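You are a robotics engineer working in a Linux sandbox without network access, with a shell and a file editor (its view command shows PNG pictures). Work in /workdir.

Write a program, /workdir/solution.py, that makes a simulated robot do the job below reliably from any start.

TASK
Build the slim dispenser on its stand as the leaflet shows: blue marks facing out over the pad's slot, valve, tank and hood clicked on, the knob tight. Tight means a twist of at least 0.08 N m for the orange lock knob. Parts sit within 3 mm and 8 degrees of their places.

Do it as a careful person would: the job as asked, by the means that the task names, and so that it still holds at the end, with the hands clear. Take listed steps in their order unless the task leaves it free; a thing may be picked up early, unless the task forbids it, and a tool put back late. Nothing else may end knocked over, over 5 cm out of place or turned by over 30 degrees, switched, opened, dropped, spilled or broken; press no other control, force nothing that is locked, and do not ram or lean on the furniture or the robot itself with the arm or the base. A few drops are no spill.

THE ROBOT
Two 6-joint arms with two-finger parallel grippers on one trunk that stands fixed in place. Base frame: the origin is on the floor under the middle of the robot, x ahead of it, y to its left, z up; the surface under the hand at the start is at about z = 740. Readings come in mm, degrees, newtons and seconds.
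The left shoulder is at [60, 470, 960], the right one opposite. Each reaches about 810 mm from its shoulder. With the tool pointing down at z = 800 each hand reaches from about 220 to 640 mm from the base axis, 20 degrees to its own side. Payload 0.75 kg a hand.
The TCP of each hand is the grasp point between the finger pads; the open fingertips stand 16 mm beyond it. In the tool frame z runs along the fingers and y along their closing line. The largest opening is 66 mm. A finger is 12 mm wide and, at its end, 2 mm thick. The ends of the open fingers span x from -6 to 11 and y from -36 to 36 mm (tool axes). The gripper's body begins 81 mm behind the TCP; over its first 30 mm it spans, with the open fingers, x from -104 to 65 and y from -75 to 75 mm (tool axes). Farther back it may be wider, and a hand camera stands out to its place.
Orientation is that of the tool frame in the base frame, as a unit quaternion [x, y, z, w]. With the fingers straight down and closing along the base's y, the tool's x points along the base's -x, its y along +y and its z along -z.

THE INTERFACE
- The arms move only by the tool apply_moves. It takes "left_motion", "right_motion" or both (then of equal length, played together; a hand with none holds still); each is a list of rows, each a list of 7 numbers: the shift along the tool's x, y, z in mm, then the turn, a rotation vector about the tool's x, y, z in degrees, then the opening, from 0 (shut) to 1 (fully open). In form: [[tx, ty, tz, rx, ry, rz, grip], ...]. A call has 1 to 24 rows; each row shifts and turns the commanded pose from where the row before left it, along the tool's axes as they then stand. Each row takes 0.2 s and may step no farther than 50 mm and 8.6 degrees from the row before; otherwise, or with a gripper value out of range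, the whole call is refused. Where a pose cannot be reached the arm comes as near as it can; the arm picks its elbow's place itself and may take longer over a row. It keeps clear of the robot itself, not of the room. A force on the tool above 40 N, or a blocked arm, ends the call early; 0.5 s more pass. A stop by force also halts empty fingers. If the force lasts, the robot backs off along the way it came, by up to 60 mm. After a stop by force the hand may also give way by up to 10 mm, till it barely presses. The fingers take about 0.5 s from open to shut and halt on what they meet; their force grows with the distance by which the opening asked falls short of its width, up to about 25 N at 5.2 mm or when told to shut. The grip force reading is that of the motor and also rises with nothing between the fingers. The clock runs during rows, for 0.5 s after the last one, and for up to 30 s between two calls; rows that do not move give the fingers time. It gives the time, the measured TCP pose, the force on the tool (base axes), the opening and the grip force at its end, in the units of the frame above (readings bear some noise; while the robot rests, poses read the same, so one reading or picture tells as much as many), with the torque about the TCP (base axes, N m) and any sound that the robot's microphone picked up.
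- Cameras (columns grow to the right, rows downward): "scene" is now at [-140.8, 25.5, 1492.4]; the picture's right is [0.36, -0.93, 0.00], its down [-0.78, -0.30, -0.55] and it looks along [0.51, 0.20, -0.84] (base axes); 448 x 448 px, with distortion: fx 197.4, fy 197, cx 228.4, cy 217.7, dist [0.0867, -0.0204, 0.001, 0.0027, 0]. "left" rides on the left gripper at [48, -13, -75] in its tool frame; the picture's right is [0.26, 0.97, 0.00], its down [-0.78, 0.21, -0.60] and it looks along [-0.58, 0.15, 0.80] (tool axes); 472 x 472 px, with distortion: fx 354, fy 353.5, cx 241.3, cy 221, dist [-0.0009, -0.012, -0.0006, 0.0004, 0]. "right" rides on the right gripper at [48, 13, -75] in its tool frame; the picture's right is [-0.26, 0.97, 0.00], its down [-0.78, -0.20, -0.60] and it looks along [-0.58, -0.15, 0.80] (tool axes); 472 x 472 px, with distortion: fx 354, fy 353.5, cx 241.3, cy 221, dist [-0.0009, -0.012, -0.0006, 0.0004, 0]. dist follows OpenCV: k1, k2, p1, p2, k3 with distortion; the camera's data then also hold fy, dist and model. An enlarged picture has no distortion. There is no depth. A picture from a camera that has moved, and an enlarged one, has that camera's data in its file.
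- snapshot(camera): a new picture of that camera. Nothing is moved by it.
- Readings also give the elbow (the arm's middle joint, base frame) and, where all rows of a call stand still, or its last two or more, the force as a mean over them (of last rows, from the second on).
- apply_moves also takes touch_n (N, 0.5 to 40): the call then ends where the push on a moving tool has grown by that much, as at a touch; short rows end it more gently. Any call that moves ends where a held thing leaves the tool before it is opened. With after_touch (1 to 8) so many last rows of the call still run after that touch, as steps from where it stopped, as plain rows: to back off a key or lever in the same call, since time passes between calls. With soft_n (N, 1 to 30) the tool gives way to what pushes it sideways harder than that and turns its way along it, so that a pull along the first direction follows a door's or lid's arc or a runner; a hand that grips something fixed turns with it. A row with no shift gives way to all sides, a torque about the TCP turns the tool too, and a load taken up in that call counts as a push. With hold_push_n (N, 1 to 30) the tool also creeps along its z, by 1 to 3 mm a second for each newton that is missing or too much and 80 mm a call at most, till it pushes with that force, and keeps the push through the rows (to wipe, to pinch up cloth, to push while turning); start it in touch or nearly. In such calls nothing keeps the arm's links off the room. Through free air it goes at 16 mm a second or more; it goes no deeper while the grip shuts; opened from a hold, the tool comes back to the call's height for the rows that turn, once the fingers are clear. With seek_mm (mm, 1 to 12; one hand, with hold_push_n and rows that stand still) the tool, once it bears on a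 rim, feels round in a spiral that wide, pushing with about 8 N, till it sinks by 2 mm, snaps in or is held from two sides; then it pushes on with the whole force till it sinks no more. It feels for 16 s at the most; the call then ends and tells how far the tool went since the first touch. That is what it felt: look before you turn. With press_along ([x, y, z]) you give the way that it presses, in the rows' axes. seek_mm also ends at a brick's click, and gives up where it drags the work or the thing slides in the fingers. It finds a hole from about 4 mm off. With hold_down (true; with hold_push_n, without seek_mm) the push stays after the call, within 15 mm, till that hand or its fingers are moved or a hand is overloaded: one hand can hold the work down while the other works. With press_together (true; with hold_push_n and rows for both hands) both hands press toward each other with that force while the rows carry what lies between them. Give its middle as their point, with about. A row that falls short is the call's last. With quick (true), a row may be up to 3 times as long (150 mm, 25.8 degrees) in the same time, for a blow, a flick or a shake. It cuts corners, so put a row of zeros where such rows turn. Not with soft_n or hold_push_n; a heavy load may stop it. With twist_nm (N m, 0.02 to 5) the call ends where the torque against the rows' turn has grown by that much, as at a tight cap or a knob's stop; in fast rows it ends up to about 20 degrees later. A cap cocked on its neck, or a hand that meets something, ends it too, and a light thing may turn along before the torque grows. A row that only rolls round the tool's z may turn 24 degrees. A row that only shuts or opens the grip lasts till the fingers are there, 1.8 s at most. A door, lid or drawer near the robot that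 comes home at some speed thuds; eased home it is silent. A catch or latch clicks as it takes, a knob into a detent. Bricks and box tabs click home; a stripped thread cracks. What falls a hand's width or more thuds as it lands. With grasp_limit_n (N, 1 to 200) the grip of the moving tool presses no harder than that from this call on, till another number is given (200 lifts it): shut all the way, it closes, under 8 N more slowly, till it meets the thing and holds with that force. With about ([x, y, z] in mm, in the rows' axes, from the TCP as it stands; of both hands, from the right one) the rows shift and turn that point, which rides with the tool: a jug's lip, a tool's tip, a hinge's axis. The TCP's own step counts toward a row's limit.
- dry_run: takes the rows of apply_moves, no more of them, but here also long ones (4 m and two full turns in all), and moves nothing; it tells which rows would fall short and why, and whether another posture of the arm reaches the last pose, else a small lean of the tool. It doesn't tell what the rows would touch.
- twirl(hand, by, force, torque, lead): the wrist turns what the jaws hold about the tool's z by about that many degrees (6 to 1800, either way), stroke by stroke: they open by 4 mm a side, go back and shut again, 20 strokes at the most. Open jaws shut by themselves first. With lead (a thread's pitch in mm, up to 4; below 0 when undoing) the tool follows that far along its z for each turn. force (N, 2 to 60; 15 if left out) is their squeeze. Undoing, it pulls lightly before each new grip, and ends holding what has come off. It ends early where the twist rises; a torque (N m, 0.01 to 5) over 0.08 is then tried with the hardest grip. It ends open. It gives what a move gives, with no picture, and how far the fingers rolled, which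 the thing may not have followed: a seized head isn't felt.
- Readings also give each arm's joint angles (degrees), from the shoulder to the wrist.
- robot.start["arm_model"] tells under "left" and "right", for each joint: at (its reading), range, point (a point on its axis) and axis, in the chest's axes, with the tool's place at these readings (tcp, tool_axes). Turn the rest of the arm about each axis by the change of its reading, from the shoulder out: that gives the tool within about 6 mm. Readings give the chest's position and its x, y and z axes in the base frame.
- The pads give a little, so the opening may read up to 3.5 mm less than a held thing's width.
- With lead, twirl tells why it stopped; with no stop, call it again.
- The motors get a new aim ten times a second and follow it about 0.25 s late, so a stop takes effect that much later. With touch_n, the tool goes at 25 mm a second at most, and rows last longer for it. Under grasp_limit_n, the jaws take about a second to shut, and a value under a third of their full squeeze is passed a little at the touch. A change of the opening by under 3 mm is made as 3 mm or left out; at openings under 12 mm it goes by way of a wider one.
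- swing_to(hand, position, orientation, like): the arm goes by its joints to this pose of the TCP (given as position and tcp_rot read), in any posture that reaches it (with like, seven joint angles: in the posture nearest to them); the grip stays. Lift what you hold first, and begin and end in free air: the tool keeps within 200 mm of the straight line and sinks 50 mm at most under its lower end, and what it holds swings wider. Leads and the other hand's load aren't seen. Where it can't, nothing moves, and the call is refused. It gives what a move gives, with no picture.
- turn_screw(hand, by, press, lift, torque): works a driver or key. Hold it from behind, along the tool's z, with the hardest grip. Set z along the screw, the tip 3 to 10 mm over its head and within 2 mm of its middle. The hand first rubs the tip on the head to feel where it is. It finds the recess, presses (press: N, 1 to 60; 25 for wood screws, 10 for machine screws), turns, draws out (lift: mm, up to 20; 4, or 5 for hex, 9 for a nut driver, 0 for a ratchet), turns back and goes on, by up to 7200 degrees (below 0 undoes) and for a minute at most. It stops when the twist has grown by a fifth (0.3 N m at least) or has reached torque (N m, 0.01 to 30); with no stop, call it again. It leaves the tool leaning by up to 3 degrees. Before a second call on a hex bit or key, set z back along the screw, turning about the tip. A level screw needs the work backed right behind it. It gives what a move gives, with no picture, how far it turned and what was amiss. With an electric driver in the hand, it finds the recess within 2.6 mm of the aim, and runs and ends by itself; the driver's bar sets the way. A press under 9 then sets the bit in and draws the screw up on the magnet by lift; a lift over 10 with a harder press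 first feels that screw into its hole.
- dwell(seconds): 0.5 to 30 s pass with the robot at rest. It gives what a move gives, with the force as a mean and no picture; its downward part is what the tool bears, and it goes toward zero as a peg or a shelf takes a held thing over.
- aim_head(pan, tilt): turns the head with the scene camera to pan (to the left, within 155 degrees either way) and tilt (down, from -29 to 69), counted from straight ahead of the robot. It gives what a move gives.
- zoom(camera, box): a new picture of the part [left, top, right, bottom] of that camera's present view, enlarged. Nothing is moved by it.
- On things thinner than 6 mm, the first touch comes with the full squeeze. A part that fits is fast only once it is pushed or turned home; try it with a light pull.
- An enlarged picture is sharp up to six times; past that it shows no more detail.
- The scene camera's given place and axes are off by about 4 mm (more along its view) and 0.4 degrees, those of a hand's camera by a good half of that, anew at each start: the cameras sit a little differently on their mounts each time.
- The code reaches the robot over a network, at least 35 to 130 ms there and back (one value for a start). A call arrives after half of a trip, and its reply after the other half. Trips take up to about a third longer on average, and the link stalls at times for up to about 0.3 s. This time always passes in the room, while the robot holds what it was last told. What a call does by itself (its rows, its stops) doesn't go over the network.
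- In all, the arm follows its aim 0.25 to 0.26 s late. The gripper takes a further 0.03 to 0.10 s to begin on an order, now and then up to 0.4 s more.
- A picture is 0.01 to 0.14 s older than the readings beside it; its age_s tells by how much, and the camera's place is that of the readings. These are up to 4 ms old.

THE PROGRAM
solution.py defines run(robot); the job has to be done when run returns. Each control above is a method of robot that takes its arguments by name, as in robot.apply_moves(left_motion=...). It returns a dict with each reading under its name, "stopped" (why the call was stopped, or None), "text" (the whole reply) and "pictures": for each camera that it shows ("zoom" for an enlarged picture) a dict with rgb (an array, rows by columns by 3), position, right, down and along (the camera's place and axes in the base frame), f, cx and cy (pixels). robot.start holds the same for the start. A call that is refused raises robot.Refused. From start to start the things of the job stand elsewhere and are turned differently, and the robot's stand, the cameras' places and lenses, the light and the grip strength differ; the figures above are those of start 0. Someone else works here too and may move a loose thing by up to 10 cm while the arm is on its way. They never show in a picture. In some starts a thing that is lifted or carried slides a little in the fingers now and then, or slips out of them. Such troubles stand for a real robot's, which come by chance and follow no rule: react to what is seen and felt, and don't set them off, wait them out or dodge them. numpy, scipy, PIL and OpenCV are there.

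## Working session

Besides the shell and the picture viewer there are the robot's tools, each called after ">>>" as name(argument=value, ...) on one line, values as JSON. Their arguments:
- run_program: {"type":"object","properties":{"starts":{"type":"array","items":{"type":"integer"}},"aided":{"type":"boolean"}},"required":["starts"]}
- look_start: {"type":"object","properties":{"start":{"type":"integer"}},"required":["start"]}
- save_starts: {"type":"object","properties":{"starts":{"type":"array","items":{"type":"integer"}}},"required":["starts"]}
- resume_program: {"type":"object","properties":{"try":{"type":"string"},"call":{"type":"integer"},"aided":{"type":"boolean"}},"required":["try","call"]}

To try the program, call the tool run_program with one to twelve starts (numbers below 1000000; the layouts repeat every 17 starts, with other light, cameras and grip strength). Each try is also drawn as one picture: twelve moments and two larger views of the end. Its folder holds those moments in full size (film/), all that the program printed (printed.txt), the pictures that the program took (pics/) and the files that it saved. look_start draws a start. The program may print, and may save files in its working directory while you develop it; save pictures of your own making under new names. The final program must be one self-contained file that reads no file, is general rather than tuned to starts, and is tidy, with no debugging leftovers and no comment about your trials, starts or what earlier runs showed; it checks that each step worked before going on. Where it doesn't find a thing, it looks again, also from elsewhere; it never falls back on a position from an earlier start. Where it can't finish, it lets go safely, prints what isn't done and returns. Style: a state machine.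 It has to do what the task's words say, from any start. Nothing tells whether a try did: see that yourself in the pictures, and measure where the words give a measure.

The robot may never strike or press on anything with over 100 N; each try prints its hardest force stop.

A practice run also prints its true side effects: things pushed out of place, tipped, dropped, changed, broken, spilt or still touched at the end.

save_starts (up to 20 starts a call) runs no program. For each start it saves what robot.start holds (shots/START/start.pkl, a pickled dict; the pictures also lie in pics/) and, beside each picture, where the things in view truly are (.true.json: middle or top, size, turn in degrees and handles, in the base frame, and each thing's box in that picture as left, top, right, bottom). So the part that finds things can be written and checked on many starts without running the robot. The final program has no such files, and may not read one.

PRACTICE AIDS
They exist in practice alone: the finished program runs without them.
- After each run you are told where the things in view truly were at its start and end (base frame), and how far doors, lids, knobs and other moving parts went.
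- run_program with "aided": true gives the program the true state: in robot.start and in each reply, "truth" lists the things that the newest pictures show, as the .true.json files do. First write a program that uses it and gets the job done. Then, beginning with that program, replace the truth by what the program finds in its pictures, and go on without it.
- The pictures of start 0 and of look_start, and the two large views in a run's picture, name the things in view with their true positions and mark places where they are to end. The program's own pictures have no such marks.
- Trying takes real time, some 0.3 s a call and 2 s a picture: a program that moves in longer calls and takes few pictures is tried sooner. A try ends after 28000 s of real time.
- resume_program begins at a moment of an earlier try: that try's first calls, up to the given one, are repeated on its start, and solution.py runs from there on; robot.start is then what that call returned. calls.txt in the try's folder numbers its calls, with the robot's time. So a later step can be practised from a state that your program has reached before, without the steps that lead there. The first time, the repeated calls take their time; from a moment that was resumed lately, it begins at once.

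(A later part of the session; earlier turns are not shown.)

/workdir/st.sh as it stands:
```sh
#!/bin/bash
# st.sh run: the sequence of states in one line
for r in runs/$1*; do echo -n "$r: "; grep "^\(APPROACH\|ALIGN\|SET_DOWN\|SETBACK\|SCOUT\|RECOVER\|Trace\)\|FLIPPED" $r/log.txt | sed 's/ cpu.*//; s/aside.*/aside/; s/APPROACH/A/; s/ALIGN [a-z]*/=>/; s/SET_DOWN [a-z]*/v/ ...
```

```bash
cd /workdir && ./st.sh 088_start175 | cut -c1-2500; grep -an "tank" runs/088_start175/log.txt | cut -c1-170 | head -90
```

```text
runs/088_start175: SCOUT;SETBACK the nozzle is nowhere to be seen;RECOVER;SCOUT;SETBACK the nozzle is nowhere to be seen;RECOVER;SCOUT;A nozzle R 24 45 1.4;=> R 24.2 45 0.3;SETBACK the cameras disagree about the nozzle;RECOVER;=> R 24.2 45 0.4;=> R 24.2 45 0.4;=> R 24.2 45 0.4;=> R 24.2 45 0.4;SETBACK the nozzle does not go in;RECOVER;=> R 24.2 60 0.9;=> R 24.2 60 0.9;=> R 24.2 60 0.9;=> R 24.2 60 0.9;SETBACK the nozzle does not go in;RECOVER;v R 24.2 64 6.7 aside;A nozzle R 24 17 8.5 aside;      FLIPPED tank;v R 24.1 17 5.8 aside;A nozzle R 24 18 1.1;=> R 24.2 20 0.8;=> R 24.2 20 0.8;=> R 24.2 20 0.8;SETBACK the nozzle does not show in the fingers;RECOVER;v R 24.2 101 6.6 aside;A nozzle R 24 28 1.1;=> R 24.2 30 0.3;A pump R 28 35 0.4;=> R 27.7 35 0.2;A valve R 22 35 0.3;=> R 21.8 35 0.2;A tank L 59 20 4.5;=> L 59.7 22 1.4;SETBACK the tank does not go home;RECOVER;A tank R 56 55 1.7;=> R 56.7 55 0.9;SETBACK the tank does not go home;RECOVER;A tank R 56 55 2.8;=> R 56.9 55 0.9;SETBACK the tank does not go home;RECOVER;A tank R 56 55 3.9;=> R 56.7 56 1.0;SETBACK no hand can take the pad;RECOVER;SETBACK no hand can take the pad;RECOVER;SETBACK no hand can take the pad;RECOVER;SETBACK no hand can take the pad;RECOVER;SETBACK no hand can take the pad;RECOVER;SETBACK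 no hand can take the pad;RECOVER;SETBACK no hand can take the pad;RECOVER;SETBACK no hand can take the pad;RECOVER;SETBACK no hand can take the pad;RECOVER;SETBACK no hand can take the pad;RECOVER;
638:      seek tank True (0.84, array([392. ,  49.8, 768. ]), array([-1., -0., -0.]))
647:      FLIPPED tank
648:      152 True tank s=0.84 p=0.67 v=0.16 d=[ 1.8  1.4  1.8  0.7  0.5 -0.5]  seat[ 60.8 -64.9  -8. ] [-69.7  68.6 -68.6]
679:      159 True tank s=0.84 p=0.99 v=1.00 d=[ 0.6  0.2 -0.6 -0.  -0.3 -0.1]  seat[ 60.4 -64.6  -7.5] [-69.8  68.8 -68.5]
692:      160 None tank  seat[ 60.4 -64.6  -7.5] [-69.8  68.8 -68.5]
935:      219 True tank s=0.83 p=0.99 v=1.00 d=[-0.4  1.5 -0.4 -0.3 -0.1  0.3]  seat[ 52.3 -65.3 -11. ] [-69.7  68.5 -68.1]
949:      220 None tank  seat[ 52.3 -65.3 -10.8] [-69.7  68.5 -68.1]
1038:      241 True tank s=0.84 p=0.99 v=1.00 d=[-0.2  0.8 -0.2 -0.1 -0.1  0.2]  seat[ 52.6 -65.7 -10.9] [-69.8  68.7 -68. ]
1154:      263 True tank s=0.84 p=0.99 v=1.00 d=[-0.2  0.5 -0.1 -0.1 -0.   0.1]  seat[ 55.3 -67.2 -10.1] [-69.9  68.8 -68.4]
1256:      285 True tank s=0.84 p=0.99 v=1.00 d=[-0.1  0.4 -0.1 -0.1 -0.   0.1]  seat[ 55.9 -67.5  -9.6] [-69.9  69.  -68.4]
1265:APPROACH tank left 59 20 4.5 seat cpu460 #717
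1269:      286 True tank s=0.65 p=1.00 v=0.49 d=[ 5.9 -0.6  9.3 -0.5 -1.7  1.4]  seat[ 56.9 -69.   -8.8] [-70.2  68.4 -67.9]
1272:      287 True tank s=0.75 p=1.00 v=0.48 d=[-0.3 -0.3  0.3  0.   0.3 -0.1]  seat[ 57.  -68.9  -8.8] [-70.2  68.5 -67.9]
1274:      288 True tank s=0.94 p=1.00 v=0.44 d=[ 0.1 -0.  -0.   0.   0.1  0.1]  seat[ 56.9 -68.8  -8.7] [-70.2  68.5 -67.9]
1277:      289 True tank s=0.96 p=1.00 v=0.39 d=[ 0.1 -0.1 -0.2  0.1  0.2  0.1]  seat[ 56.9 -68.7  -8.7] [-70.2  68.5 -67.9]
1281:      290 True tank s=0.95 p=1.00 v=0.44 d=[ 0.8  0.  -0.2  0.2  0.2 -0.6]  seat[ 56.1 -67.9  -9.3] [-69.7  68.7 -68.4] inhand[ 1.1  0.  -0.6] [ 0.5 -1.8  0.8]
1285:      291 True tank s=0.86 p=1.00 v=0.43 d=[ 0.1  0.4  0.5  1.1 -0.2 -0. ]  seat[ 56.6 -70.6  22.7] [-70.9  68.  -68.9] inhand[ 1.3 -0.2 -0.7] [ 1.3 -1.6  1.1]
1289:      292 True tank s=0.93 p=1.00 v=0.43 d=[-0.   0.  -0.1  0.1  0.  -0. ]  at[391.8  69.7 823. ] inhand[-0. -0.  0.] [ 0.1 -0.   0. ]
1292:      293 True tank s=0.85 p=1.00 v=0.38 d=[ 0.  -0.4 -0.1 -0.8 -0.4  0.5]  at[397.   66.3 828.2] inhand[-0.2  0.1  0.1] [-0.8 -0.1 -0.3]
1295:      294 True tank s=0.73 p=1.00 v=0.38 d=[ 0.1  0.4  0.1  0.4 -0.1 -0. ] (rematched)  at[416.3  43.5 863.5] inhand[-0.1  0.1  0.3] [-0.7  0.2 -0.3]
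1298:      295 True tank s=0.94 p=1.00 v=0.43 d=[-0.2 -0.1  0.1 -0.1  0.3 -0.8]  at[451.9  20.9 919. ] inhand[-0.1  0.   0. ] [-0.1 -0.  -0. ]
1301:      296 True tank s=0.88 p=1.00 v=0.43 d=[ 0.1 -0.1  0.  -0.1 -0.1  0.2]  seat[ 0.6 -2.3 95.7] [ 0.1 -0.5  0.2] inhand[-0.1  0.   0.1] [-0.3 -0.1 -0. ]
1302:      297 True tank s=0.88 p=1.00 v=0.43 d=[ 0.1 -0.1  0.  -0.1 -0.   0.1]  seat[ 0.5 -2.1 95.7] [ 0.1 -0.5  0.3] inhand[-0.1  0.   0.1] [-0.3 -0.1 -0.1]
1307:ALIGN tank left 59.7 22 1.4 seat cpu467 #746
1309:      298 True tank s=0.89 p=1.00 v=0.44 d=[ 0.   0.   0.  -0.   0.   0.1]  seat[-0.5 -0.5 96.1] [ 0.2 -0.4  0.2] inhand[-0.1  0.   0.1] [-0.4 -0.1 -0.1]
1312:      299 True tank s=0.85 p=1.00 v=0.84 d=[ 0.5 -1.5 -0.7  0.2  0.1  0.1]  seat[-0.7  0.7 95.6] [ 0.1 -0.5  0.4] inhand[-0.2  0.1  0.1] [-0.5 -0.1 -0.1]
1315:      300 True tank s=0.88 p=1.00 v=0.43 d=[-0. -0.  0.  0.  0.  0.]  seat[-1.2  0.2 84.3] [0.2 0.  0.6] inhand[-0.2  0.1  0.1] [-0.5 -0.1 -0.1]
1318:      301 True tank s=0.85 p=1.00 v=1.00 d=[ 0.9  0.4  0.1 -0.  -0.1  0.4]  seat[-1.6  0.1 84.3] [0.2 0.1 0.8] inhand[-0.2  0.1  0.1] [-0.5 -0.1 -0.2]
1321:      302 True tank s=0.89 p=1.00 v=0.44 d=[ 0.1  0.1  0.   0.  -0.  -0. ]  seat[-4.2 -1.9 25.3] [0.1 0.3 1.7] inhand[-0.2  0.1  0.1] [-0.5 -0.1 -0.1]
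1324:      303 True tank s=0.85 p=1.00 v=1.00 d=[-0.   1.1  0.1  0.4 -0.2  0.3]  seat[-4.2 -3.2 25.4] [-0.2  0.4  1.9] inhand[-0.2  0.1  0.1] [-0.5 -0.1 -0.1]
1327:      304 True tank s=0.89 p=1.00 v=0.43 d=[ 0.   0.1  0.   0.  -0.  -0. ]  seat[-1.2  2.2 20.1] [ 0.4  0.2 -0.3] inhand[-0.1  0.1  0.1] [-0.5 -0.1 -0.1]
1329:      305 True tank s=0.82 p=1.00 v=1.00 d=[ 0.5 -0.1 -0.3  0.1 -0.1  0.1]  seat[-1.6  2.2 19.8] [ 0.3  0.3 -0.2] inhand[-0.1  0.1  0.1] [-0.5 -0.1 -0.1]
1333:      306 True tank s=0.88 p=1.00 v=0.44 d=[ 0.   0.1 -0.   0.1 -0.  -0. ]  seat[-0.8  1.2 13.4] [ 0.4  0.8 -0.4] inhand[-0.1  0.1  0.1] [-0.5 -0.1 -0.1]
1335:      307 True tank s=0.81 p=1.00 v=1.00 d=[ 0.1  0.2  0.3  0.1 -0.1 -0.1]  seat[-0.9  1.1 13.5] [ 0.3  0.8 -0.4] inhand[-0.1  0.1  0.1] [-0.5 -0.1 -0.1]
1340:INSERT tank [ 0.2 11.4  0.8] 1 cpu471 #763
1350:      308 True tank s=0.86 p=1.00 v=0.38 d=[ 0.   0.1 -0.   0.1 -0.  -0.1]  seat[-0.4  0.7  2.1] [1.  1.4 0.1] inhand[-0.1  0.1  0.1] [-0.4  0.  -0.1]
1351:      309 True tank s=0.86 p=1.00 v=0.38 d=[ 0.  0.  0.  0. -0.  0.]  seat[-0.4  0.7  2.1] [1.  1.4 0.1] inhand[-0.1  0.1  0.1] [-0.5  0.  -0.1]
1353:      310 True tank s=0.78 p=1.00 v=1.00 d=[ 0.1 -0.1  0.1 -0.   0.1  0.1]  seat[-0.4  0.8  2.2] [1.  1.3 0.2] inhand[-0.2  0.1  0.1] [-0.5  0.  -0.2]
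1355:CLICK tank [0.9 2.2 1.7] 1 cpu472 #774
1360:RELEASE tank [4.5 0.9 2.6] 1 cpu472 #778
1363:VERIFY tank [4.5 0.9 2.6] 1 cpu472 #780
1365:      311 True tank s=0.60 p=1.00 v=0.50 d=[-1.4 -1.8  0.3  1.1  2.6 -0.2]  seat[-0.3 -1.   0.9] [-0.9  0.1  0.6]
1367:      312 True tank s=0.79 p=1.00 v=1.00 d=[-0.5 -1.   1.2 -0.4 -0.  -0.2]  seat[0.1 0.4 2.1] [-0.5  0.1  0.4]
1369:PRESS tank [0.5 2.1 0.6] 1 cpu473 #782
1373:      313 True tank s=0.72 p=1.00 v=0.57 d=[ 0.6  1.6 -1.9  0.2 -0.1  0.2]  seat[-0.2 -0.2  1.3] [-0.6  0.2  0.5]
1376:      314 True tank s=0.69 p=1.00 v=0.56 d=[ 0.3 -0.4  0.2  0.1  0.1  0.2]  seat[-0.4 -0.1  1.4] [-0.6  0.3  0.4]
1390:VERIFY tank [0.5 1.4 0.7] 1 cpu475 #800
1392:      315 True tank s=0.66 p=1.00 v=0.42 d=[ 0.5  0.8  0.5  0.  -0.  -1.1]  seat[-0.7 -0.5  1.8] [-0.5  0.2 -0.6]
1394:PRESS tank [0.8 1.8 0.8] 1 cpu475 #801
1397:      316 True tank s=0.66 p=1.00 v=0.59 d=[ 0.   0.1 -0.5  0.  -0.1 -0.1]  seat[-0.7 -0.6  1.4] [-0.6  0.3 -0.7]
1400:      317 True tank s=0.65 p=1.00 v=0.61 d=[ 0.  -0.4 -0.2 -0.2  0.  -0.1]  seat[-0.7 -0.2  1.3] [-0.4  0.2 -0.8]
1414:VERIFY tank [0.7 1.3 1. ] 1 cpu476 #818
1416:      318 True tank s=0.62 p=1.00 v=0.45 d=[ 0.3  1.1 -1.3  0.1  0.3  0.3]  seat[-0.5 -0.9  0.2] [-0.4 -0.  -0.6]
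1418:PRESS tank [1.  0.2 0.7] 1 cpu477 #819
1421:      319 True tank s=0.67 p=1.00 v=0.58 d=[-0.2 -1.1 -0.1 -0.2 -0.2  0. ]  seat[-0.6  0.5  0.1] [-0.2  0.1 -0.6]
1424:      320 True tank s=0.63 p=1.00 v=0.59 d=[ 0.1  0.5  0.   0.1 -0.1 -0. ]  seat[-0.7  0.   0.1] [-0.3  0.2 -0.5]
1437:VERIFY tank [0.7 0.1 0.7] 1 cpu478 #835
1438:      321 True tank s=0.63 p=1.00 v=0.46 d=[ 0.   0.4  0.1  0.1  0.1 -0. ]  seat[-0.6 -0.4  0.2] [-0.4  0.1 -0.6]
1440:PRESS tank [0.7 0.2 0.7] 1 cpu478 #836
1443:      322 True tank s=0.67 p=1.00 v=0.61 d=[ 0.3 -0.2  0.3  0.  -0.1 -0.2]  seat[-1.1 -0.1  0.5] [-0.4  0.2 -0.8]
1446:      323 True tank s=0.64 p=1.00 v=0.60 d=[-0.4  0.1 -0.7 -0.1  0.   0. ]  seat[-0.5  0.2  0.1] [-0.3  0.  -0.6]
1461:VERIFY tank [0.5 0.1 0.7] 1 cpu480 #854
1462:      324 True tank s=0.64 p=1.00 v=0.44 d=[-0.   0.8  0.2  0.2  0.2  0.2]  seat[-0.2 -0.5  0.3] [-0.4 -0.1 -0.5]
1464:SETBACK the tank does not go home
1468:      325 True tank s=0.72 p=1.00 v=1.00 d=[ 0.1 -0.3 -0.7 -0.3 -0.4 -0. ]  seat[-0.7  0.  -0.4] [-0.2  0.2 -0.4]
1473:      seek tank False None
1478:APPROACH tank right 56 55 1.7 seat cpu519 #862
1481:      326 True tank s=0.72 p=1.00 v=0.62 d=[ 1.1 -0.5 -1.3 -0.1 -0.3  0.1]  seat[-1.4  0.2 -0.8] [-0.1  0.2 -0.3]
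1488:      327 True tank s=0.67 p=1.00 v=0.51 d=[-0.6  0.2  0.5  0.2  0.7 -0. ]  seat[-1.5  0.2 -0.7] [-0.2  0.3 -0.3]
1490:      328 True tank s=0.76 p=1.00 v=0.45 d=[-0.3 -0.   0.1 -0.1  0.2  0. ]  seat[-1.4  0.2 -0.6] [-0.2  0.3 -0.3]
1492:      329 True tank s=0.86 p=1.00 v=0.45 d=[ 0.1 -0.2 -0.5  0.   0.   0.1]  seat[-1.4  0.3 -0.7] [-0.1  0.2 -0.4]
1495:      330 True tank s=0.83 p=1.00 v=0.44 d=[-0.4  0.3  0.1  0.1  0.4  0.2]  seat[-0.4 -0.2 -0.6] [-0.3 -0.2 -0.2] inhand[1.  0.1 0.3] [-0.5  1.2  0.1]
1499:      331 True tank s=0.92 p=1.00 v=0.44 d=[ 0.4 -0.1  0.1 -0.  -0.4 -0.1]  seat[-0.3  0.1 80.1] [-0.3 -0.6 -0.9] inhand[0.9 0.  0.4] [-0.4  0.8  0.1]
1503:      332 True tank s=0.93 p=1.00 v=0.44 d=[-0.   0.  -0.  -0.   0.   0.1]  seat[ 1.2 -0.7 90. ] [ 0.2 -0.5 -0.4] inhand[ 0.  0. -0.] [-0.1  0.  -0.1]
1504:      333 True tank s=0.93 p=1.00 v=0.44 d=[-0.   0.   0.  -0.  -0.   0.1]  seat[ 1.2 -0.7 90. ] [ 0.2 -0.5 -0.3] inhand[ 0.   0.1 -0. ] [-0.1  0.  -0.1]
1509:ALIGN tank right 56.7 55 0.9 seat cpu523 #882
1511:      334 True tank s=0.93 p=1.00 v=0.44 d=[ 0.  0.  0.  0. -0.  0.]  seat[ 1.8 -2.9 94.2] [-0.1 -0.3 -0. ] inhand[ 0.   0.1 -0. ] [-0.1 -0.  -0.1]
1514:      335 True tank s=0.83 p=1.00 v=0.82 d=[-1.8 -1.6  1.9 -0.1  0.2  0.1]  seat[ 2.8 -2.2 94.7] [-0.1 -0.5  0.2] inhand[ 0.   0.1 -0. ] [-0.2  0.  -0.2]
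1516:      335 True tank s=0.82 p=1.00 v=0.82 d=[ 0.  -0.1  0.   0.   0.   0. ]  seat[ 2.8 -2.3 94.7] [-0.1 -0.5  0.2] inhand[ 0.   0.1 -0. ] [-0.2  0.  -0.2]
1519:      336 True tank s=0.92 p=1.00 v=0.45 d=[ 0. -0.  0. -0. -0. -0.]  seat[ 0.6  0.2 81.5] [-0.2 -0.4  1. ] inhand[ 0.   0.1 -0. ] [-0.2  0.  -0.2]
1523:      337 True tank s=0.79 p=1.00 v=0.90 d=[ 0.2 -0.6 -1.1 -0.1  0.   0.3]  seat[ 0.6  0.4 81. ] [-0.2 -0.4  1. ] inhand[ 0.   0.1 -0. ] [-0.2  0.  -0.2]
1525:      337 True tank s=0.79 p=1.00 v=0.89 d=[ 0.1 -0.2 -0.2 -0.   0.   0.2]  seat[ 0.6  0.4 81. ] [-0.1 -0.4  1.1] inhand[ 0.   0.1 -0. ] [-0.2  0.  -0.2]
1528:      338 True tank s=0.92 p=1.00 v=0.44 d=[ 0.  -0.  -0.   0.   0.  -0.1]  seat[ 0.2  1.2 25.6] [-1.6  0.6  1. ] inhand[ 0.   0.1 -0. ] [-0.2  0.  -0.2]
1531:      339 True tank s=0.80 p=1.00 v=0.88 d=[ 0.5  0.3  1.4 -0.4 -0.5 -1.1]  seat[-0.7  1.3 26.4] [-1.5  0.8  0.5] inhand[ 0.   0.1 -0. ] [-0.1  0.  -0.2]
1533:      339 True tank s=0.81 p=1.00 v=0.89 d=[ 0.  -0.   0.2 -0.3 -0.2 -0.4]  seat[-0.8  1.5 26.4] [-1.4  0.8  0.5] inhand[ 0.   0.1 -0. ] [-0.1  0.  -0.2]
1536:      340 True tank s=0.89 p=1.00 v=0.44 d=[-0.   0.  -0.   0.1  0.  -0.1]  seat[ 0.1 -0.9 20.5] [-0.2 -0.  -0.1] inhand[ 0.   0.1 -0. ] [-0.1  0.  -0.1]
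1539:      341 True tank s=0.80 p=1.00 v=0.89 d=[-0.2  0.3  0.   0.1  0.  -0. ]  seat[ 0.2 -0.9 20.6] [-0.2 -0.1 -0.1] inhand[ 0.   0.1 -0. ] [-0.1  0.  -0.1]
1541:      341 True tank s=0.79 p=1.00 v=0.89 d=[-0.1  0.2 -0.   0.1  0.  -0. ]  seat[ 0.2 -1.  20.6] [-0.2 -0.1 -0.1] inhand[ 0.   0.1 -0. ] [-0.1  0.  -0.1]
1544:      342 True tank s=0.84 p=1.00 v=0.45 d=[-0.  0. -0.  0. -0.  0.]  seat[ 0.4 -1.7 15.2] [ 0.  -0.2  0.1] inhand[ 0.   0.1 -0. ] [-0.1  0.  -0.1]
1547:      343 True tank s=0.80 p=1.00 v=0.88 d=[ 0.  -0.2 -0.3  0.  -0.1  0.1]  seat[ 0.3 -1.7 15.1] [-0.  -0.2  0.1] inhand[ 0.   0.1 -0. ] [-0.1  0.  -0.1]
```

```bash
cd /workdir && cat src/h_world.py
```

```text
# --------------------------------------------------------------------------- the bench as the robot knows it

SEEN = 0.45                             # a fit with this score confirms a thing where it was expected
FOUND = 0.55                            # and with this one a thing that was searched for, or one that is easily mistaken
MISTAKABLE = ('stand', 'pad')
SCENERY = ('leaflet', 'neighbour')      # known only well enough to keep clear of them
SLIDING = np.diag([7, 1, 7, 2, 8, 2]) ** 2              # how a part may shift between the pads, in the tool's axes
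TRUNK = Solid((200, 700), 0, 828, (-28, 0))


class World:
    def __init__(self, robot):
        self.link, self.belief = Link(robot), Belief()
        self.hands = [Hand(self.link, self.belief, side) for side in ('left', 'right')]
        kinds = dict(FIXTURES, **PARTS, neighbour=NEIGHBOUR)
        self.things = {name: Thing(self.belief, name, kind) for name, kind in kinds.items()}
        self.stand = self.things['stand']
        self.head = self.outline = None

    def other(self, hand):
        return self.hands[hand is self.hands[0]]

    def known(self, without=()):
        return [thing for thing in self.things.values() if thing.found and thing not in without]

    def seat(self, part):
        return self.stand.pose @ part.kind.seat

    def astray(self, part):
        """How far the middle of a part is from where it belongs."""
        return np.linalg.norm(part.middle - apply(self.seat(part), part.shape.middle))

    def blockers(self, lens_frame, without=()):
        return [(thing.shape, thing.pose) for thing in self.known(without)] + [
            blocker for hand in self.hands for blocker in hand.blockers(lens_frame is hand.camera)]

    # ----------------------------------------------------------------------- looking

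    def doubt(self, thing, camera):
        """By how many mm a thing may lie off where a camera expects it."""
        return np.sqrt(np.linalg.eigvalsh(self.belief.between(thing, camera, thing.middle)[1][:3, :3])[-1])

    def match(self, view, frame, shape, blockers, doubt, guesses=(), possible=lambda T: True):
        """The best fit of a shape near to where its frame is believed to be, or to other guesses. It counts in its
        favour that much of the shape shows and in the right colours, and against it that it lies far off."""
        T, middle = frame.pose, apply(frame.pose, shape.middle)
        cover = 2 * self.belief.between(frame, view.frame, middle)[1] + doubt
        reach = 3 * np.sqrt(np.linalg.eigvalsh(cover[:3, :3])[-1])
        fits = [Fit(view, shape, guess, cover, T, blockers, (12, 8, 6, 4, 2, 2)) for guess in [T, *guesses]]
        for guess in [T, *guesses]:
            sight = apply(guess, shape.middle) - view.eye
            for _, ray in slide(view, shape, guess, reach, blockers, 3 if guess is T else 1):
                aside = np.linalg.norm(np.cross(ray, unit(apply(fits[0].pose, shape.middle) - view.eye))) * view.f
                if aside > 3 or guess is not T:
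                    start = pose(ray * np.linalg.norm(sight) - sight) @ guess
                    fits.append(Fit(view, shape, start, cover, T, blockers, (9, 6, 4, 3, 2, 2)))

        def evidence(fit):
            step = change(shape, T, fit.pose)
            support = (fit.edges * (0.3 + 0.7 * fit.paint) - 0.25) * np.sqrt(fit.share_seen + 0.01)
            return support - 0.004 * step @ np.linalg.solve(cover, step)

        return max(fits, key=lambda fit: (possible(fit.pose), evidence(fit)))

    def rematch(self, view, hand, blockers, fit):
        """A better fit of a held part, if there is one that has it slid or tipped between the pads, or back where it was."""
        part, tool, ray = hand.held, hand.pose, unit(hand.held.middle - view.eye)
        ways = lever(part.middle - apply(tool, TIP)) @ np.kron(np.eye(2), tool[:3, :3])
        guesses = [changed(part.shape, part.pose, np.r_[ray * mm, 0, 0, 0] + ways[:, 4] * degrees)
                   for mm in (-6, 0, 6, 12, 18) for degrees in (-8, 0, 8)]
        guesses += [raised(part.pose, -mm) for mm in range(3, 22, 3)] + [tool @ T for T in part.holds]
        slid = self.match(view, part, part.shape, blockers, ways @ SLIDING @ ways.T, guesses, hand.pinches)
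        wanted = max(fit.likeness + 0.08 + 2 * max(fit.paint - slid.paint - 0.1, 0), FOUND)
        if slid.likeness < wanted or slid.share_seen < 0.6 * fit.share_seen or not hand.pinches(slid.pose):
            return fit
        part.holds = part.holds[:2] + [part.local]
        part.loosen(ways @ SLIDING @ ways.T, part.middle)
        return slid

    def observe(self, view, thing):
        """Measures a thing in a view. True where it shows, False where it is missing, None where one can't tell."""
        blockers = self.blockers(view.frame, [thing])
        trace = Trace(view, thing.shape, thing.pose, blockers)
        enough = 0.04 if self.doubt(thing, view.frame) < 2.5 else 0.15
        if trace.share_seen < enough or len(trace.points) < 18:
            return None
        fit = self.match(view, thing, thing.shape, blockers, spread(0.5, 0.5))
        holder = next((hand for hand in self.hands if hand.held is thing and hand.camera is view.frame), None)
        if holder and (thing.holds or fit.likeness < max(FOUND, thing.scores.get(view.frame, 0) - 0.1)):
            fit = self.rematch(view, holder, blockers, fit)
        thing.scores[view.frame] = fit.likeness
        if fit.likeness < (FOUND if thing.name in MISTAKABLE else SEEN) or fit.share_seen < 0.8 * enough:
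            missing = trace.share_seen > 0.5 or (holder is not None and fit.likeness < 0.35)
            thing.misses += missing
            return False if missing else None
        thing.misses = 0
        self.belief.absorb(thing, view, thing.shape, fit)
        self.check_way(view, thing, blockers, fit)
        return True

    def check_way(self, view, thing, blockers, fit):
        """Settles which way round a thing lies, where its outline leaves that open."""
        if thing.sure < 1 and thing.name in MARKS:
            self.check_mark(view, thing, blockers)
        if thing.sure < 1 and thing.name in WAISTS and view.frame is not self.head.frame:
            self.check_ends(view, thing, blockers, fit)

    def check_ends(self, view, thing, blockers, fit):
        """Turns the idea of a thing end for end where, over all close views so far, it fits better so."""
        starts = [fit.pose @ shift(z=2 * WAISTS[thing.name] + mm) @ spin(x=180) for mm in (-1.5, 0, 1.5)]
        other = max((Fit(view, thing.shape, T, spread(1.5, 3.0), blockers=blockers, reaches=(14, 10, 6, 4, 2, 2)) for T in starts), key=merit)
        if min(other.share_seen, fit.share_seen) > 0.5:
            thing.sure += 3 * (fit.likeness - other.likeness)
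        if thing.sure < -0.1:
            thing.sure = -thing.sure
            thing.put(other.pose, spread(2.0, 2.0), thing.parent)

    def check_mark(self, view, thing, blockers):
        """Turns the idea of a thing round where its blue mark proves to be on the other side. Glare can hide a mark,
        so one that has been seen is not doubted again."""
        blue, squarely = [], unit(thing.middle - view.eye) @ thing.pose[:3, 0] > 0.3
        for T in (thing.pose, thing.pose @ spin(z=180)):
            points = apply(T, MARKS[thing.name])
            uv = view.project(points)[0]
            seen = view.within(uv) & ~blocked(view.eye, points, blockers) & (unit(points[0] - view.eye) @ T[:3, 0] > 0.12)
            blue.append(agreement(view.colours(uv[seen]), 'blue', 1.0).mean() if seen.sum() > 4 else np.nan)
        thing.sure = float(blue[0] > 0.6 or blue[1] > 0.6)
        if (blue[0] < 0.1 and squarely) or blue[1] > 0.6:
            thing.put(thing.pose @ spin(z=180), spread(2.0, 2.0), thing.parent)

    def look(self, lens, things, focus=None):
        """Takes a picture of the things, or of the points in focus, and measures them in it, the best seen first.
        The stand cannot move, so a hand that misses it is not where it seems."""
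        for hand in self.hands:
            hand.drift()
        margin = 4 + 2.5 * max(self.doubt(thing, lens.frame) for thing in things)
        view = lens.view(np.concatenate([thing.corners for thing in things]) if focus is None else focus, margin)
        shown = {t: len(Trace(view, t.shape, t.pose, self.blockers(view.frame, [t]), 8.0).points) for t in things}
        seen = {thing: self.observe(view, thing) for thing in sorted(things, key=shown.get, reverse=True)}
        for hand in self.hands:
            if hand.lens is lens and seen.get(self.stand) is False:
                hand.joints.distrust()
                seen = {thing: self.observe(view, thing) for thing in sorted(seen, key=lambda thing: thing is not self.stand)}
        return seen[things[0]]

    def orient(self, hand, without):
        """Finds anew where a hand is, from the things that its camera has in sight. Tells whether there are any."""
        things = [thing for thing in self.known(without) if thing.name not in SCENERY
                  and hand.lens.covers(thing.corners, 0.6) and gap(hand.camera.pose, thing.pose)[0] < 400]
        if things:
            hand.joints.distrust()
            self.look(hand.lens, things)
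        return bool(things)

    def gauge(self, hand):
        """Finds how the hand's camera sits, from where the fingers show in it."""
        wanted = 2
        for width, likeness in ((60, 0.75), (24, 0.75), (45, 0.7), (34, 0.65), (54, FOUND)):
            hand.arm.set_opening(width)
            shape = finger_shape(hand.width)
            view = hand.lens.view(apply(hand.pose, shape.points[shape.points[:, 2] > -22]), 8)
            guesses = [hand.pose @ pose(step) for step in product((-4, 4), repeat=3)]
            fit = self.match(view, hand.tool, shape, (), spread(0.5, 0.5), guesses)
            if fit.likeness > likeness:
                self.belief.absorb(hand.tool, view, shape, fit)
                wanted -= 1
            if not wanted:
                break

    # ----------------------------------------------------------------------- finding things

    def panorama(self, pan=6):
        """A sharp picture of the whole bench from the head."""
        if self.head is None:
            self.link.call('aim_head', pan=pan, tilt=48)
            picture = self.link.snapshot('scene')
            frame = Frame(self.belief, camera_of(picture), None, np.diag([3, 3, 6, 0.35, 0.35, 0.35]) ** 2)
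            self.head = Lens(self.link, 'scene', picture, frame)
        side = self.head.size // 5 + 1
        corners = [np.array([u, v]) * side + self.head.size // 2 for v in (-1, 0) for u in (-1.5, -0.5, 0.5)]
        return View(joined([self.link.zoom('scene', [*c, *(c + side)]) for c in corners]), self.head.frame)

    def inset(self, places):
        """How far places lie inside the stand's work place or, till the stand is found, inside the bench as it shows."""
        if self.stand.found:
            local = apply(inv(self.stand.pose), places)[..., :2]
            return np.minimum(local - WORK_PLACE[0], WORK_PLACE[1] - local).min(-1)
        along = np.roll(self.outline, -1, axis=0) - self.outline
        inward = along[:, ::-1] * (-1, 1) / np.linalg.norm(along, axis=1)[:, None]
        inward *= np.sign(np.einsum('ij,ij->i', self.outline.mean(0) - self.outline, inward))[:, None]
        inside = (places[..., :2] @ inward.T - np.einsum('ij,ij->i', self.outline, inward)).min(-1)
        return np.minimum(inside, 900 - np.hypot(places[..., 0], places[..., 1]))

    def adopt(self, view, thing, fit, cover, shape=None):
        """Starts a thing anew from a fit that a search gave."""
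        if fit is None or merit(fit) < FOUND:
            return False
        thing.put(fit.pose, cover)
        thing.sure, thing.scores[view.frame] = 0.0, merit(fit)
        self.belief.absorb(thing, view, shape or thing.shape, fit)
        self.check_way(view, thing, self.blockers(view.frame, [thing]), fit)
        return True

    def seek(self, view, thing, kind=None):
        """Searches a view for a thing on the free parts of the table that it sees steeply enough, in its usual rest first."""
        def vacant(places):
            steep = view.eye[2] - places[..., 2] > 0.45 * np.linalg.norm(places - view.eye, axis=-1)
            return steep & (np.minimum(self.inset(places), self.spare(places)) > 0)

        kind, blockers = kind or thing.kind, self.blockers(view.frame, [thing])
        fits = hunt(view, kind, kind.rests[:kind.usual], vacant, blockers)[:1]
        if not fits or merit(fits[0]) < CLEAR:
            fits += hunt(view, kind, kind.rests[kind.usual:], vacant, blockers)[:1]
        return self.adopt(view, thing, max(fits, key=merit, default=None), lying_cover(20.0, 15.0), kind.shape)

    def landing(self, points, ray, steps, room, without):
        """The step along a ray at which the points first come that near to the table or to a thing."""
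        moved_on = points + steps[:, None, None] * ray
        return ray * steps[np.argmax(np.minimum(self.spare(moved_on, without), moved_on[..., 2] - TABLE).min(1) < room)]

    def rummage(self, view, part):
        """Searches for a part that has fallen: askew on its seat, or turned anyhow near its last known place, also
        on top of other things. Tells whether that gave a clearly better fit than the one there was."""
        kind, shape, without = part.kind, part.shape, [part, self.things['leaflet']]
        blockers, wanted = self.blockers(view.frame, [part]), max(part.found * part.scores.get(view.frame, 0), FOUND) + 0.1
        if wanted > 0.9:
            return False
        rays = [unit(spot - view.eye) for spot in blobs(view, kind.main, kind.size, TABLE, lambda places: True, (), 60)]
        places = [view.eye + self.landing(view.eye, ray, np.arange(100, 1500, 5.0), shape.radius / 2, without) for ray in rays]
        places = [p for p in places if np.linalg.norm((p - part.middle)[:2]) < 170 and not blocked(view.eye, p[None], blockers)[0]]
        starts = [pose(self.landing(apply(T, kind.surface), unit(place - view.eye), np.arange(-80, 120, 2.0), -3, without)) @ T
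                  for place in places[:5] for T in tumbled(view, kind, place)]
        askew = product((-24, -8, 8, 24), (-24, -8, 8, 24), kind.yaws(15))
        starts += likeliest(view, shape, [changed(shape, self.seat(part) @ spin(z=z), np.array([0, 0, 8, x, y, 0])) for x, y, z in askew], 25, 30)
        fits = [Fit(view, shape, T, spread(6.0, 10.0), blockers=blockers, reaches=(9, 6, 4, 3, 2, 2)) for T in starts]
        best = max((fit for fit in fits if merit(fit) > wanted), key=lambda fit: merit(fit) * breadth(view, shape, fit.pose) ** 0.5, default=None)
        return self.adopt(view, part, best, spread(8.0, 8.0))

    def seek_fixtures(self, view):
        if self.outline is None:
            self.outline = table_outline(view)
        if not self.stand.found:
            if not self.seek(view, self.stand):
                return
            self.things['neighbour'].put(self.stand.pose, spread(0, 0), self.stand)
        leaflet = self.things['leaflet']
        if not leaflet.found:
            starts = [self.stand.pose @ shift(200) @ spin(z=yaw) for yaw in range(-15, 16, 5)]
            fit = best_placed(view, leaflet.shape, starts, 130, self.blockers(view.frame), (20, 12, 7, 4, 2))
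            if fit and fit.score > 0.3:
                leaflet.put(fit.pose, spread(0, 0), self.stand)
        for name, stored in STORED.items():
            fixture = self.things[name]
            if not fixture.found and self.seek(view, fixture, loaded(name)):
                for part, T in stored.items():
                    self.things[part].put(fixture.pose @ T, spread(0.5, 1.0), fixture)

    def seek_at(self, view, part, fixture, place):
        """Looks for a part at a place of a fixture."""
        last, part.sure = part.pose, 0.0
        part.put(fixture.pose @ place, spread(2.5, 2.0), fixture)
        fit = self.match(view, part, part.shape, self.blockers(view.frame, [part]), spread(0.5, 0.5))
        part.scores[view.frame] = merit(fit)
        if merit(fit) > FOUND:
            self.belief.absorb(part, view, part.shape, fit)
        else:
            part.lose(last)
        return part.found

    def credible(self, lens, part):
        """Whether a find also shows clearly in a closer look, and lies where there is room for it."""
        if not self.look(lens, [part]) or part.scores[lens.frame] < FOUND:
            return False
        points = apply(part.pose, part.kind.surface)
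        fitted = part.parent is not None or self.astray(part) < 25
        return fitted or min(self.spare(points, [part]).min(), self.inset(points).min()) > -4

    def scan(self, hand, part, fallen):
        """Searches all that a hand's camera sees for a part; after a doubtful find, that place is searched closely."""
        if self.stand.found and hand.lens.covers(self.stand.corners):
            self.look(hand.lens, [self.stand])
        hand.drift()
        for closely in (False, True):
            view = hand.lens.view(part.corners, 55) if closely else hand.lens.view()
            self.search(view, [part.name], part)
            if fallen:
                self.rummage(view, part)
            if not part.found or self.credible(hand.lens, part):
                return
            part.found = False

    def search(self, view, names, due=None):
        """Checks these parts in a view and searches it for those that are not where they were. The one that is due
        may also be on its seat, and one that is kept in a rack may still be there, either way round."""
        self.seek_fixtures(view)
        parts = sorted((self.things[name] for name in names), key=lambda part: -part.shape.radius)
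        for part in parts:
            part.found = part.found and self.observe(view, part) is not False
        for part in parts:
            places = [(self.stand, part.kind.seat)] * (part is due) + [
                (self.things[name], spin(z=yaw) @ stored[part.name]) for name, stored in STORED.items() if part.name in stored for yaw in (0, 180)]
            if self.stand.found and not part.found and not any(self.seek_at(view, part, *place) for place in places if place[0].found):
                self.seek(view, part)

    # ----------------------------------------------------------------------- keeping clear

    def spare(self, points, without=(), needs=0.0):
        """The room that each point has to spare from the things on the bench, counted up to 50 mm."""
        flat = points.reshape(-1, 3)
        least = np.full(len(flat), 50.0) + needs
        for thing in self.known(without):
            near = np.nonzero(np.linalg.norm(flat - thing.middle, axis=1) < thing.shape.radius + least + 5)[0]
            for solid in thing.kind.solids if len(near) else ():
                least[near] = np.minimum(least[near], solid.distance(thing.pose, flat[near]))
        return (least - needs).reshape(points.shape[:-1])

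    def clearance(self, hand, q, width, without=(), load=np.zeros((0, 3)), other_at=None):
        """Room to spare round an arm in a posture, with a load given as points in the tool's frame."""
        T = hand.at(q)
        points, needs = gripper_points(width)
        centres, radii = hand.spheres(q)
        points, needs = np.r_[apply(T, np.r_[points, load]), centres[5:12]], np.r_[needs, np.zeros(len(load)), radii[5:12]]
        spare = min(self.spare(points, without, needs).min(), (points[:, 2] - needs).min() - TABLE)
        other = self.other(hand)
        far_centres, far_radii = other.spheres(other.q if other_at is None else other_at)
        apart = (np.linalg.norm(centres[:, None] - far_centres, axis=2) - radii[:, None] - far_radii).min() - 15
        base = apply(T, gripper_points(width)[0]) - hand.chain.shoulder
        own = np.hypot(np.hypot(base[:, 0], base[:, 1]), np.maximum(base[:, 2], 0)).min() - 125
        return min(spare, apart, own, (TRUNK.distance(np.eye(4), points) - needs).min())

    def room(self, hand):
        """Room to spare round an arm and its load where they are."""
        return self.clearance(hand, hand.q, hand.width, [hand.held], hand.load())

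    def route(self, hand, goal):
        """Postures that lead to the goal, by the shortest of the ways with ample room, or else with less."""
        start, without, load = hand.q, [hand.held], hand.load()
        ends = [(hand.at(q)[:3, 3], self.clearance(hand, q, hand.width, without, load)) for q in (start, goal)]

        def passable(a, b, room, leeway):
            shares = np.linspace(0, 1, 2 * len(hand.arm.sweep(a, b, 50.0)) + 1)[1:]
            for share in sorted(shares, key=lambda s: s * 7 % 1):
                q = a + share * (b - a)
                wanted = min([room] + [spare - leeway + 0.15 * np.linalg.norm(hand.at(q)[:3, 3] - at) for at, spare in ends])
                if self.clearance(hand, q, hand.width, without, load) < wanted:
                    return False
            return True

        def over(q):
            T = hand.at(q)
            inward = unit((hand.chain.shoulder - T[:3, 3]) * (1, 1, 0))
            lifted = [hand.posture(pose(inward * back + UP * up) @ T) for up in (40, 90, 150, 230, 300) for back in (0, 0.4 * up, up)]
            return [q] + [p for p in lifted + [hand.posture(backed(T, 60))] if p is not None]

        def length(postures):
            return sum(np.abs((b - a) * (1, 1.5, 1, 0.2, 0.3, 0.1)).sum() for a, b in zip(postures, postures[1:]))

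        ways = sorted(([start, a, *via, b, goal] for a in over(start) for b in over(goal) for via in ([], [hand.home])), key=length)
        for room, leeway in ((18, 1.5), (10, 3), (4, 6)):
            legs = {}
            for way in ways:
                pairs = [(a, b) for a, b in zip(way, way[1:]) if a is not b]
                for a, b in sorted(pairs, key=lambda pair: (legs.get((id(pair[0]), id(pair[1])), True), length(pair))):
                    if (id(a), id(b)) not in legs:
                        legs[id(a), id(b)] = passable(a, b, room, leeway)
                    if not legs[id(a), id(b)]:
                        break
                else:
                    return [b for _, b in pairs]
        raise Setback('no clear way for the %s arm' % hand.side)

    def travel(self, hand, T, check=None):
        goal = hand.posture(T)
        if goal is None:
            raise Setback('a pose lies out of reach')
        hand.swing(self.route(hand, goal), check)

    def park(self, hand):
        if np.abs(hand.q - hand.home).max() > 8:
            hand.swing(self.route(hand, hand.home))
```

```bash
cd /workdir && sed -n 625,680p runs/088_start175/log.txt | cut -c1-170; ls runs/088_start175/pics | sed -n 295,312p; grep -n "MARKS" -A3 src/b_things.py | head -20
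```

```text
  t572 r1 at[396.7  -6.1 768.8] lag[-6.8 -1.7 -8.7 -0.3  0.6  0.4] F[ 0.7 -0.9  6.6] w22.6    
  t573 r1 at[396.7  -5.9 768.7] lag[ -6.7  -1.9 -10.1  -0.4   0.8   0.4] F[-1.1 -2.5  8.3] w22.6    
  t574 r1 at[396.6  -5.9 768.8] lag[ -6.5  -1.7 -11.3  -0.5   0.7   0.4] F[-1.3 -2.6  9.6] w22.6    
RELEASE nozzle [138.1 -16.6  72.7] 0 cpu228 #370
  t574 r1 at[394.6  -6.9 761.8] lag[-4.5 -0.7 -4.3 -0.1  0.1  0.5] F[-0.6 -0.1  1.7] w36.6    
  t576 r7 at[392.3 -18.9 820.9] lag[ 2.9 -3.2 10.   0.9 -0.5 -0.5] F[ 2.2  3.7 -1.3] w36.6    
SURVEY cpu228 #372
  t582 r22 at[ 293.2 -462.8 1053. ] lag[-2.8 -3.8 -0.6 -1.2 -0.  -0.8] F[2.3 0.4 0.7] w36.6    
      seek rack True (0.86, array([ 427.1, -204.6,  757.2]), array([-0.,  0.,  1.]))
      151 True pad s=0.91 p=0.98 v=0.78 d=[-2.2  1.9 -0.7  0.3  0.2  0.2]  at[ 539.9 -162.1  775.5]
      151 True nozzle s=0.83 p=0.96 v=1.00 d=[-0.6  0.9 -0.7 -0.9  0.4  0.3]  at[398.8 -27.1 750.7]
      151 True pump s=0.72 p=0.98 v=1.00 d=[ 0.4 -0.1 -0.5 -0.1 -0.1  0. ]  at[ 428.7 -206.1  784. ]
      151 True valve s=0.82 p=0.94 v=1.00 d=[ 0.1 -0.2  0.1  0.  -0.  -0. ]  at[ 428.6 -256.3  775.6]
      seek tank True (0.84, array([392. ,  49.8, 768. ]), array([-1., -0., -0.]))
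      seek hood False (0.52, array([ 631.4, -363.4,  772.9]), array([ 0.5,  0.9, -0. ]))
      seek strainer True (0.77, array([708.4, 280.6, 758.5]), array([ 0., -0.,  1.]))
      seek knob True (0.81, array([518.4,  93.4, 747. ]), array([-0.,  0.,  1.]))
PLAN cpu245 #379
APPROACH nozzle right 24 17 8.5 aside[143.2  59.3   3.4] cpu250 #379
  t605 r1 at[ 291.5 -464.  1051.6] lag[-1.1 -2.6  0.8 -0.9 -0.1 -0.5] F[0.8 0.9 1.1] w41.6    
  t610 r19 at[388.2 -31.2 844.3] lag[-0.2  3.4 -1.9  0.3 -0.4  0.6] F[-1.7 -2.9  0.6] w41.6    
      152 True nozzle s=0.55 p=0.99 v=1.00 d=[0.8 0.1 0.3 1.8 3.2 0.5]  at[399.1 -26.9 750.8]
      FLIPPED tank
      152 True tank s=0.84 p=0.67 v=0.16 d=[ 1.8  1.4  1.8  0.7  0.5 -0.5]  seat[ 60.8 -64.9  -8. ] [-69.7  68.6 -68.6]
      152 None stand 
GRASP cpu250 #382
  t612 r4 at[397.7 -19.  802.2] lag[ 2.7 -0.5 -0.8  0.7 -0.2 -0.2] F[-1.4 -1.8  0.9] w41.6    
      153 True nozzle s=0.56 p=0.99 v=1.00 d=[ 0.2 -0.1 -0.1 -0.1 -1.6  0. ]  at[398.2 -28.1 750.1]
  t614 r5 at[396.8 -13.1 784. ] lag[-2.7  3.1 -1.3  0.3 -0.2 -0.2] F[-2.3 -3.   1. ] w41.6    
      154 True nozzle s=0.67 p=0.97 v=1.00 d=[ 0.1  0.5  0.5 -1.3 -0.7 -0.4]  at[398.4 -27.8 749.9]
  t616 r2 at[396.8  -8.6 773.1] lag[-2.   2.4 -1.   0.3 -0.4  0.1] F[-2.1 -1.8  1.4] w41.6    
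      155 True nozzle s=0.65 p=0.99 v=1.00 d=[-0.1  0.4 -0.7 -1.  -0.3 -0.2]  at[398.4 -27.7 749.7]
  t617 r1 at[397.3  -8.2 770.8] lag[-2.9  2.5 -2.   0.4 -0.2  0.1] F[-1.9 -3.4  1.3] w41.6    
  t618 r1 at[396.9  -8.  770.8] lag[-3.   2.7  1.   0.4 -0.2  0.1] F[-1.4 -0.9  0.5] w41.6    
  t618 r1 at[397.   -6.8 771.1] lag[-3.1  1.5  0.7  0.2 -0.1  0.2] F[ 0.8  1.  -0.3] w22.6  {'grasp_limit_n': 200}  
      156 True nozzle s=0.69 p=0.95 v=0.95 d=[-0.2  0.9  0.7  0.   0.4 -0.4]  at[398.2 -26.9 750.3] inhand[0.9 0.5 0.4] [-0.2  0.6  0.6]
LIFT cpu251 #392
  t621 r5 at[397.4  -5.7 807.8] lag[ 0.   5.  13.7  1.4 -1.1 -0.1] F[ 0.7  0.3 -2.2] w22.6    
      157 True nozzle s=0.61 p=0.96 v=0.95 d=[-0.1 -0.3  0.3  0.   0.4  0.3]  at[398.8 -26.  787.2] inhand[1.1 0.6 0.1] [-0.5  0.7  0.4]
CARRY cpu252 #394
  t628 r19 at[371.1 -64.4 805.9] lag[-3.1  1.2  7.3  0.4 -0.6  0.1] F[ 2.2  3.4 -1.2] w22.6    
      158 True nozzle s=0.60 p=0.85 v=0.95 d=[-0.1  0.   0.   0.4 -0.6  0. ]  at[367.8 -61.7 787.1] inhand[ 0.1 -0.1 -0.1] [-0.5 -0.1  0.2]
  t630 r5 at[370.7 -63.9 779.6] lag[-2.9  0.5 -3.4 -0.1 -0.1  0.1] F[-0.7 -3.1  0.7] w22.6    
SET_DOWN nozzle right 24.1 17 5.8 aside[173.8  36.7   3.8] cpu254 #397
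  t631 r2 at[369.2 -65.  773.8] lag[-3.9 -2.6 -3.7 -0.6 -0.   0.2] F[0.6 1.2 0.4] w22.6    
  t632 r2 at[369.9 -64.7 769.5] lag[ 0.5 -7.  -6.4 -0.8  0.3 -0.2] F[ 0.7 -0.6  0.9] w22.6    
  t633 r1 at[370.  -64.8 769.2] lag[ 0.8 -7.2 -7.6 -0.8  0.3 -0.2] F[-0.2  0.9  4.3] w22.6    
  t634 r1 at[370.2 -64.8 769. ] lag[ 0.9 -7.4 -8.9 -0.8  0.3 -0.2] F[-2.2 -1.8  6.3] w22.6    
  t634 r1 at[370.4 -64.7 769. ] lag[  0.9  -7.6 -10.3  -0.9   0.4  -0.2] F[-2.  -1.4  7.8] w22.6    
RELEASE nozzle [177.5 -16.9  73.8] 0 cpu254 #402
  t636 r1 at[370.5 -66.6 763.1] lag[ 0.8 -5.7 -4.4 -0.3  0.2 -0.4] F[ 0.7 -0.1  1.3] w36.6    
  t637 r6 at[357.5 -56.7 819. ] lag[-1.4  6.2 12.3  1.5 -0.5  0.8] F[ 0.7 -0.4 -2. ] w36.6    
SURVEY cpu254 #404
  t642 r19 at[ 291.8 -463.9 1049. ] lag[-1.1 -2.1  2.1 -0.7  0.2  0.3] F[2.4 1.2 0.2] w36.6    
      159 True tank s=0.84 p=0.99 v=1.00 d=[ 0.6  0.2 -0.6 -0.  -0.3 -0.1]  seat[ 60.4 -64.6  -7.5] [-69.8  68.8 -68.5]
      159 True pad s=0.92 p=1.00 v=0.78 d=[ 0.   0.1 -0.   0.2  0.1  0.2]  at[ 539.2 -161.7  775.5]
1323_zoom.json
1323_zoom.png
1324_zoom.json
1324_zoom.png
1325_zoom.json
1325_zoom.png
1326_zoom.json
1326_zoom.png
1327_zoom.json
1327_zoom.png
1328_zoom.json
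1328_zoom.png
1329_zoom.json
1329_zoom.png
1330_zoom.json
1330_zoom.png
1331_zoom.json
1331_zoom.png
115:MARKS = dict(                           # points on the blue marks, which look along -x
116-    tank=np.array([(-33, y, z) for y in (-13, 13) for z in range(10, 140, 15)]),
117-    pad=np.array([(-7, y, 46 + z) for y in (-6, 0, 6) for z in (-6, 0, 6)]))
118-WAISTS = dict(pump=22, valve=13.5, knob=7)      # the heights about which these look much the same end for end
```

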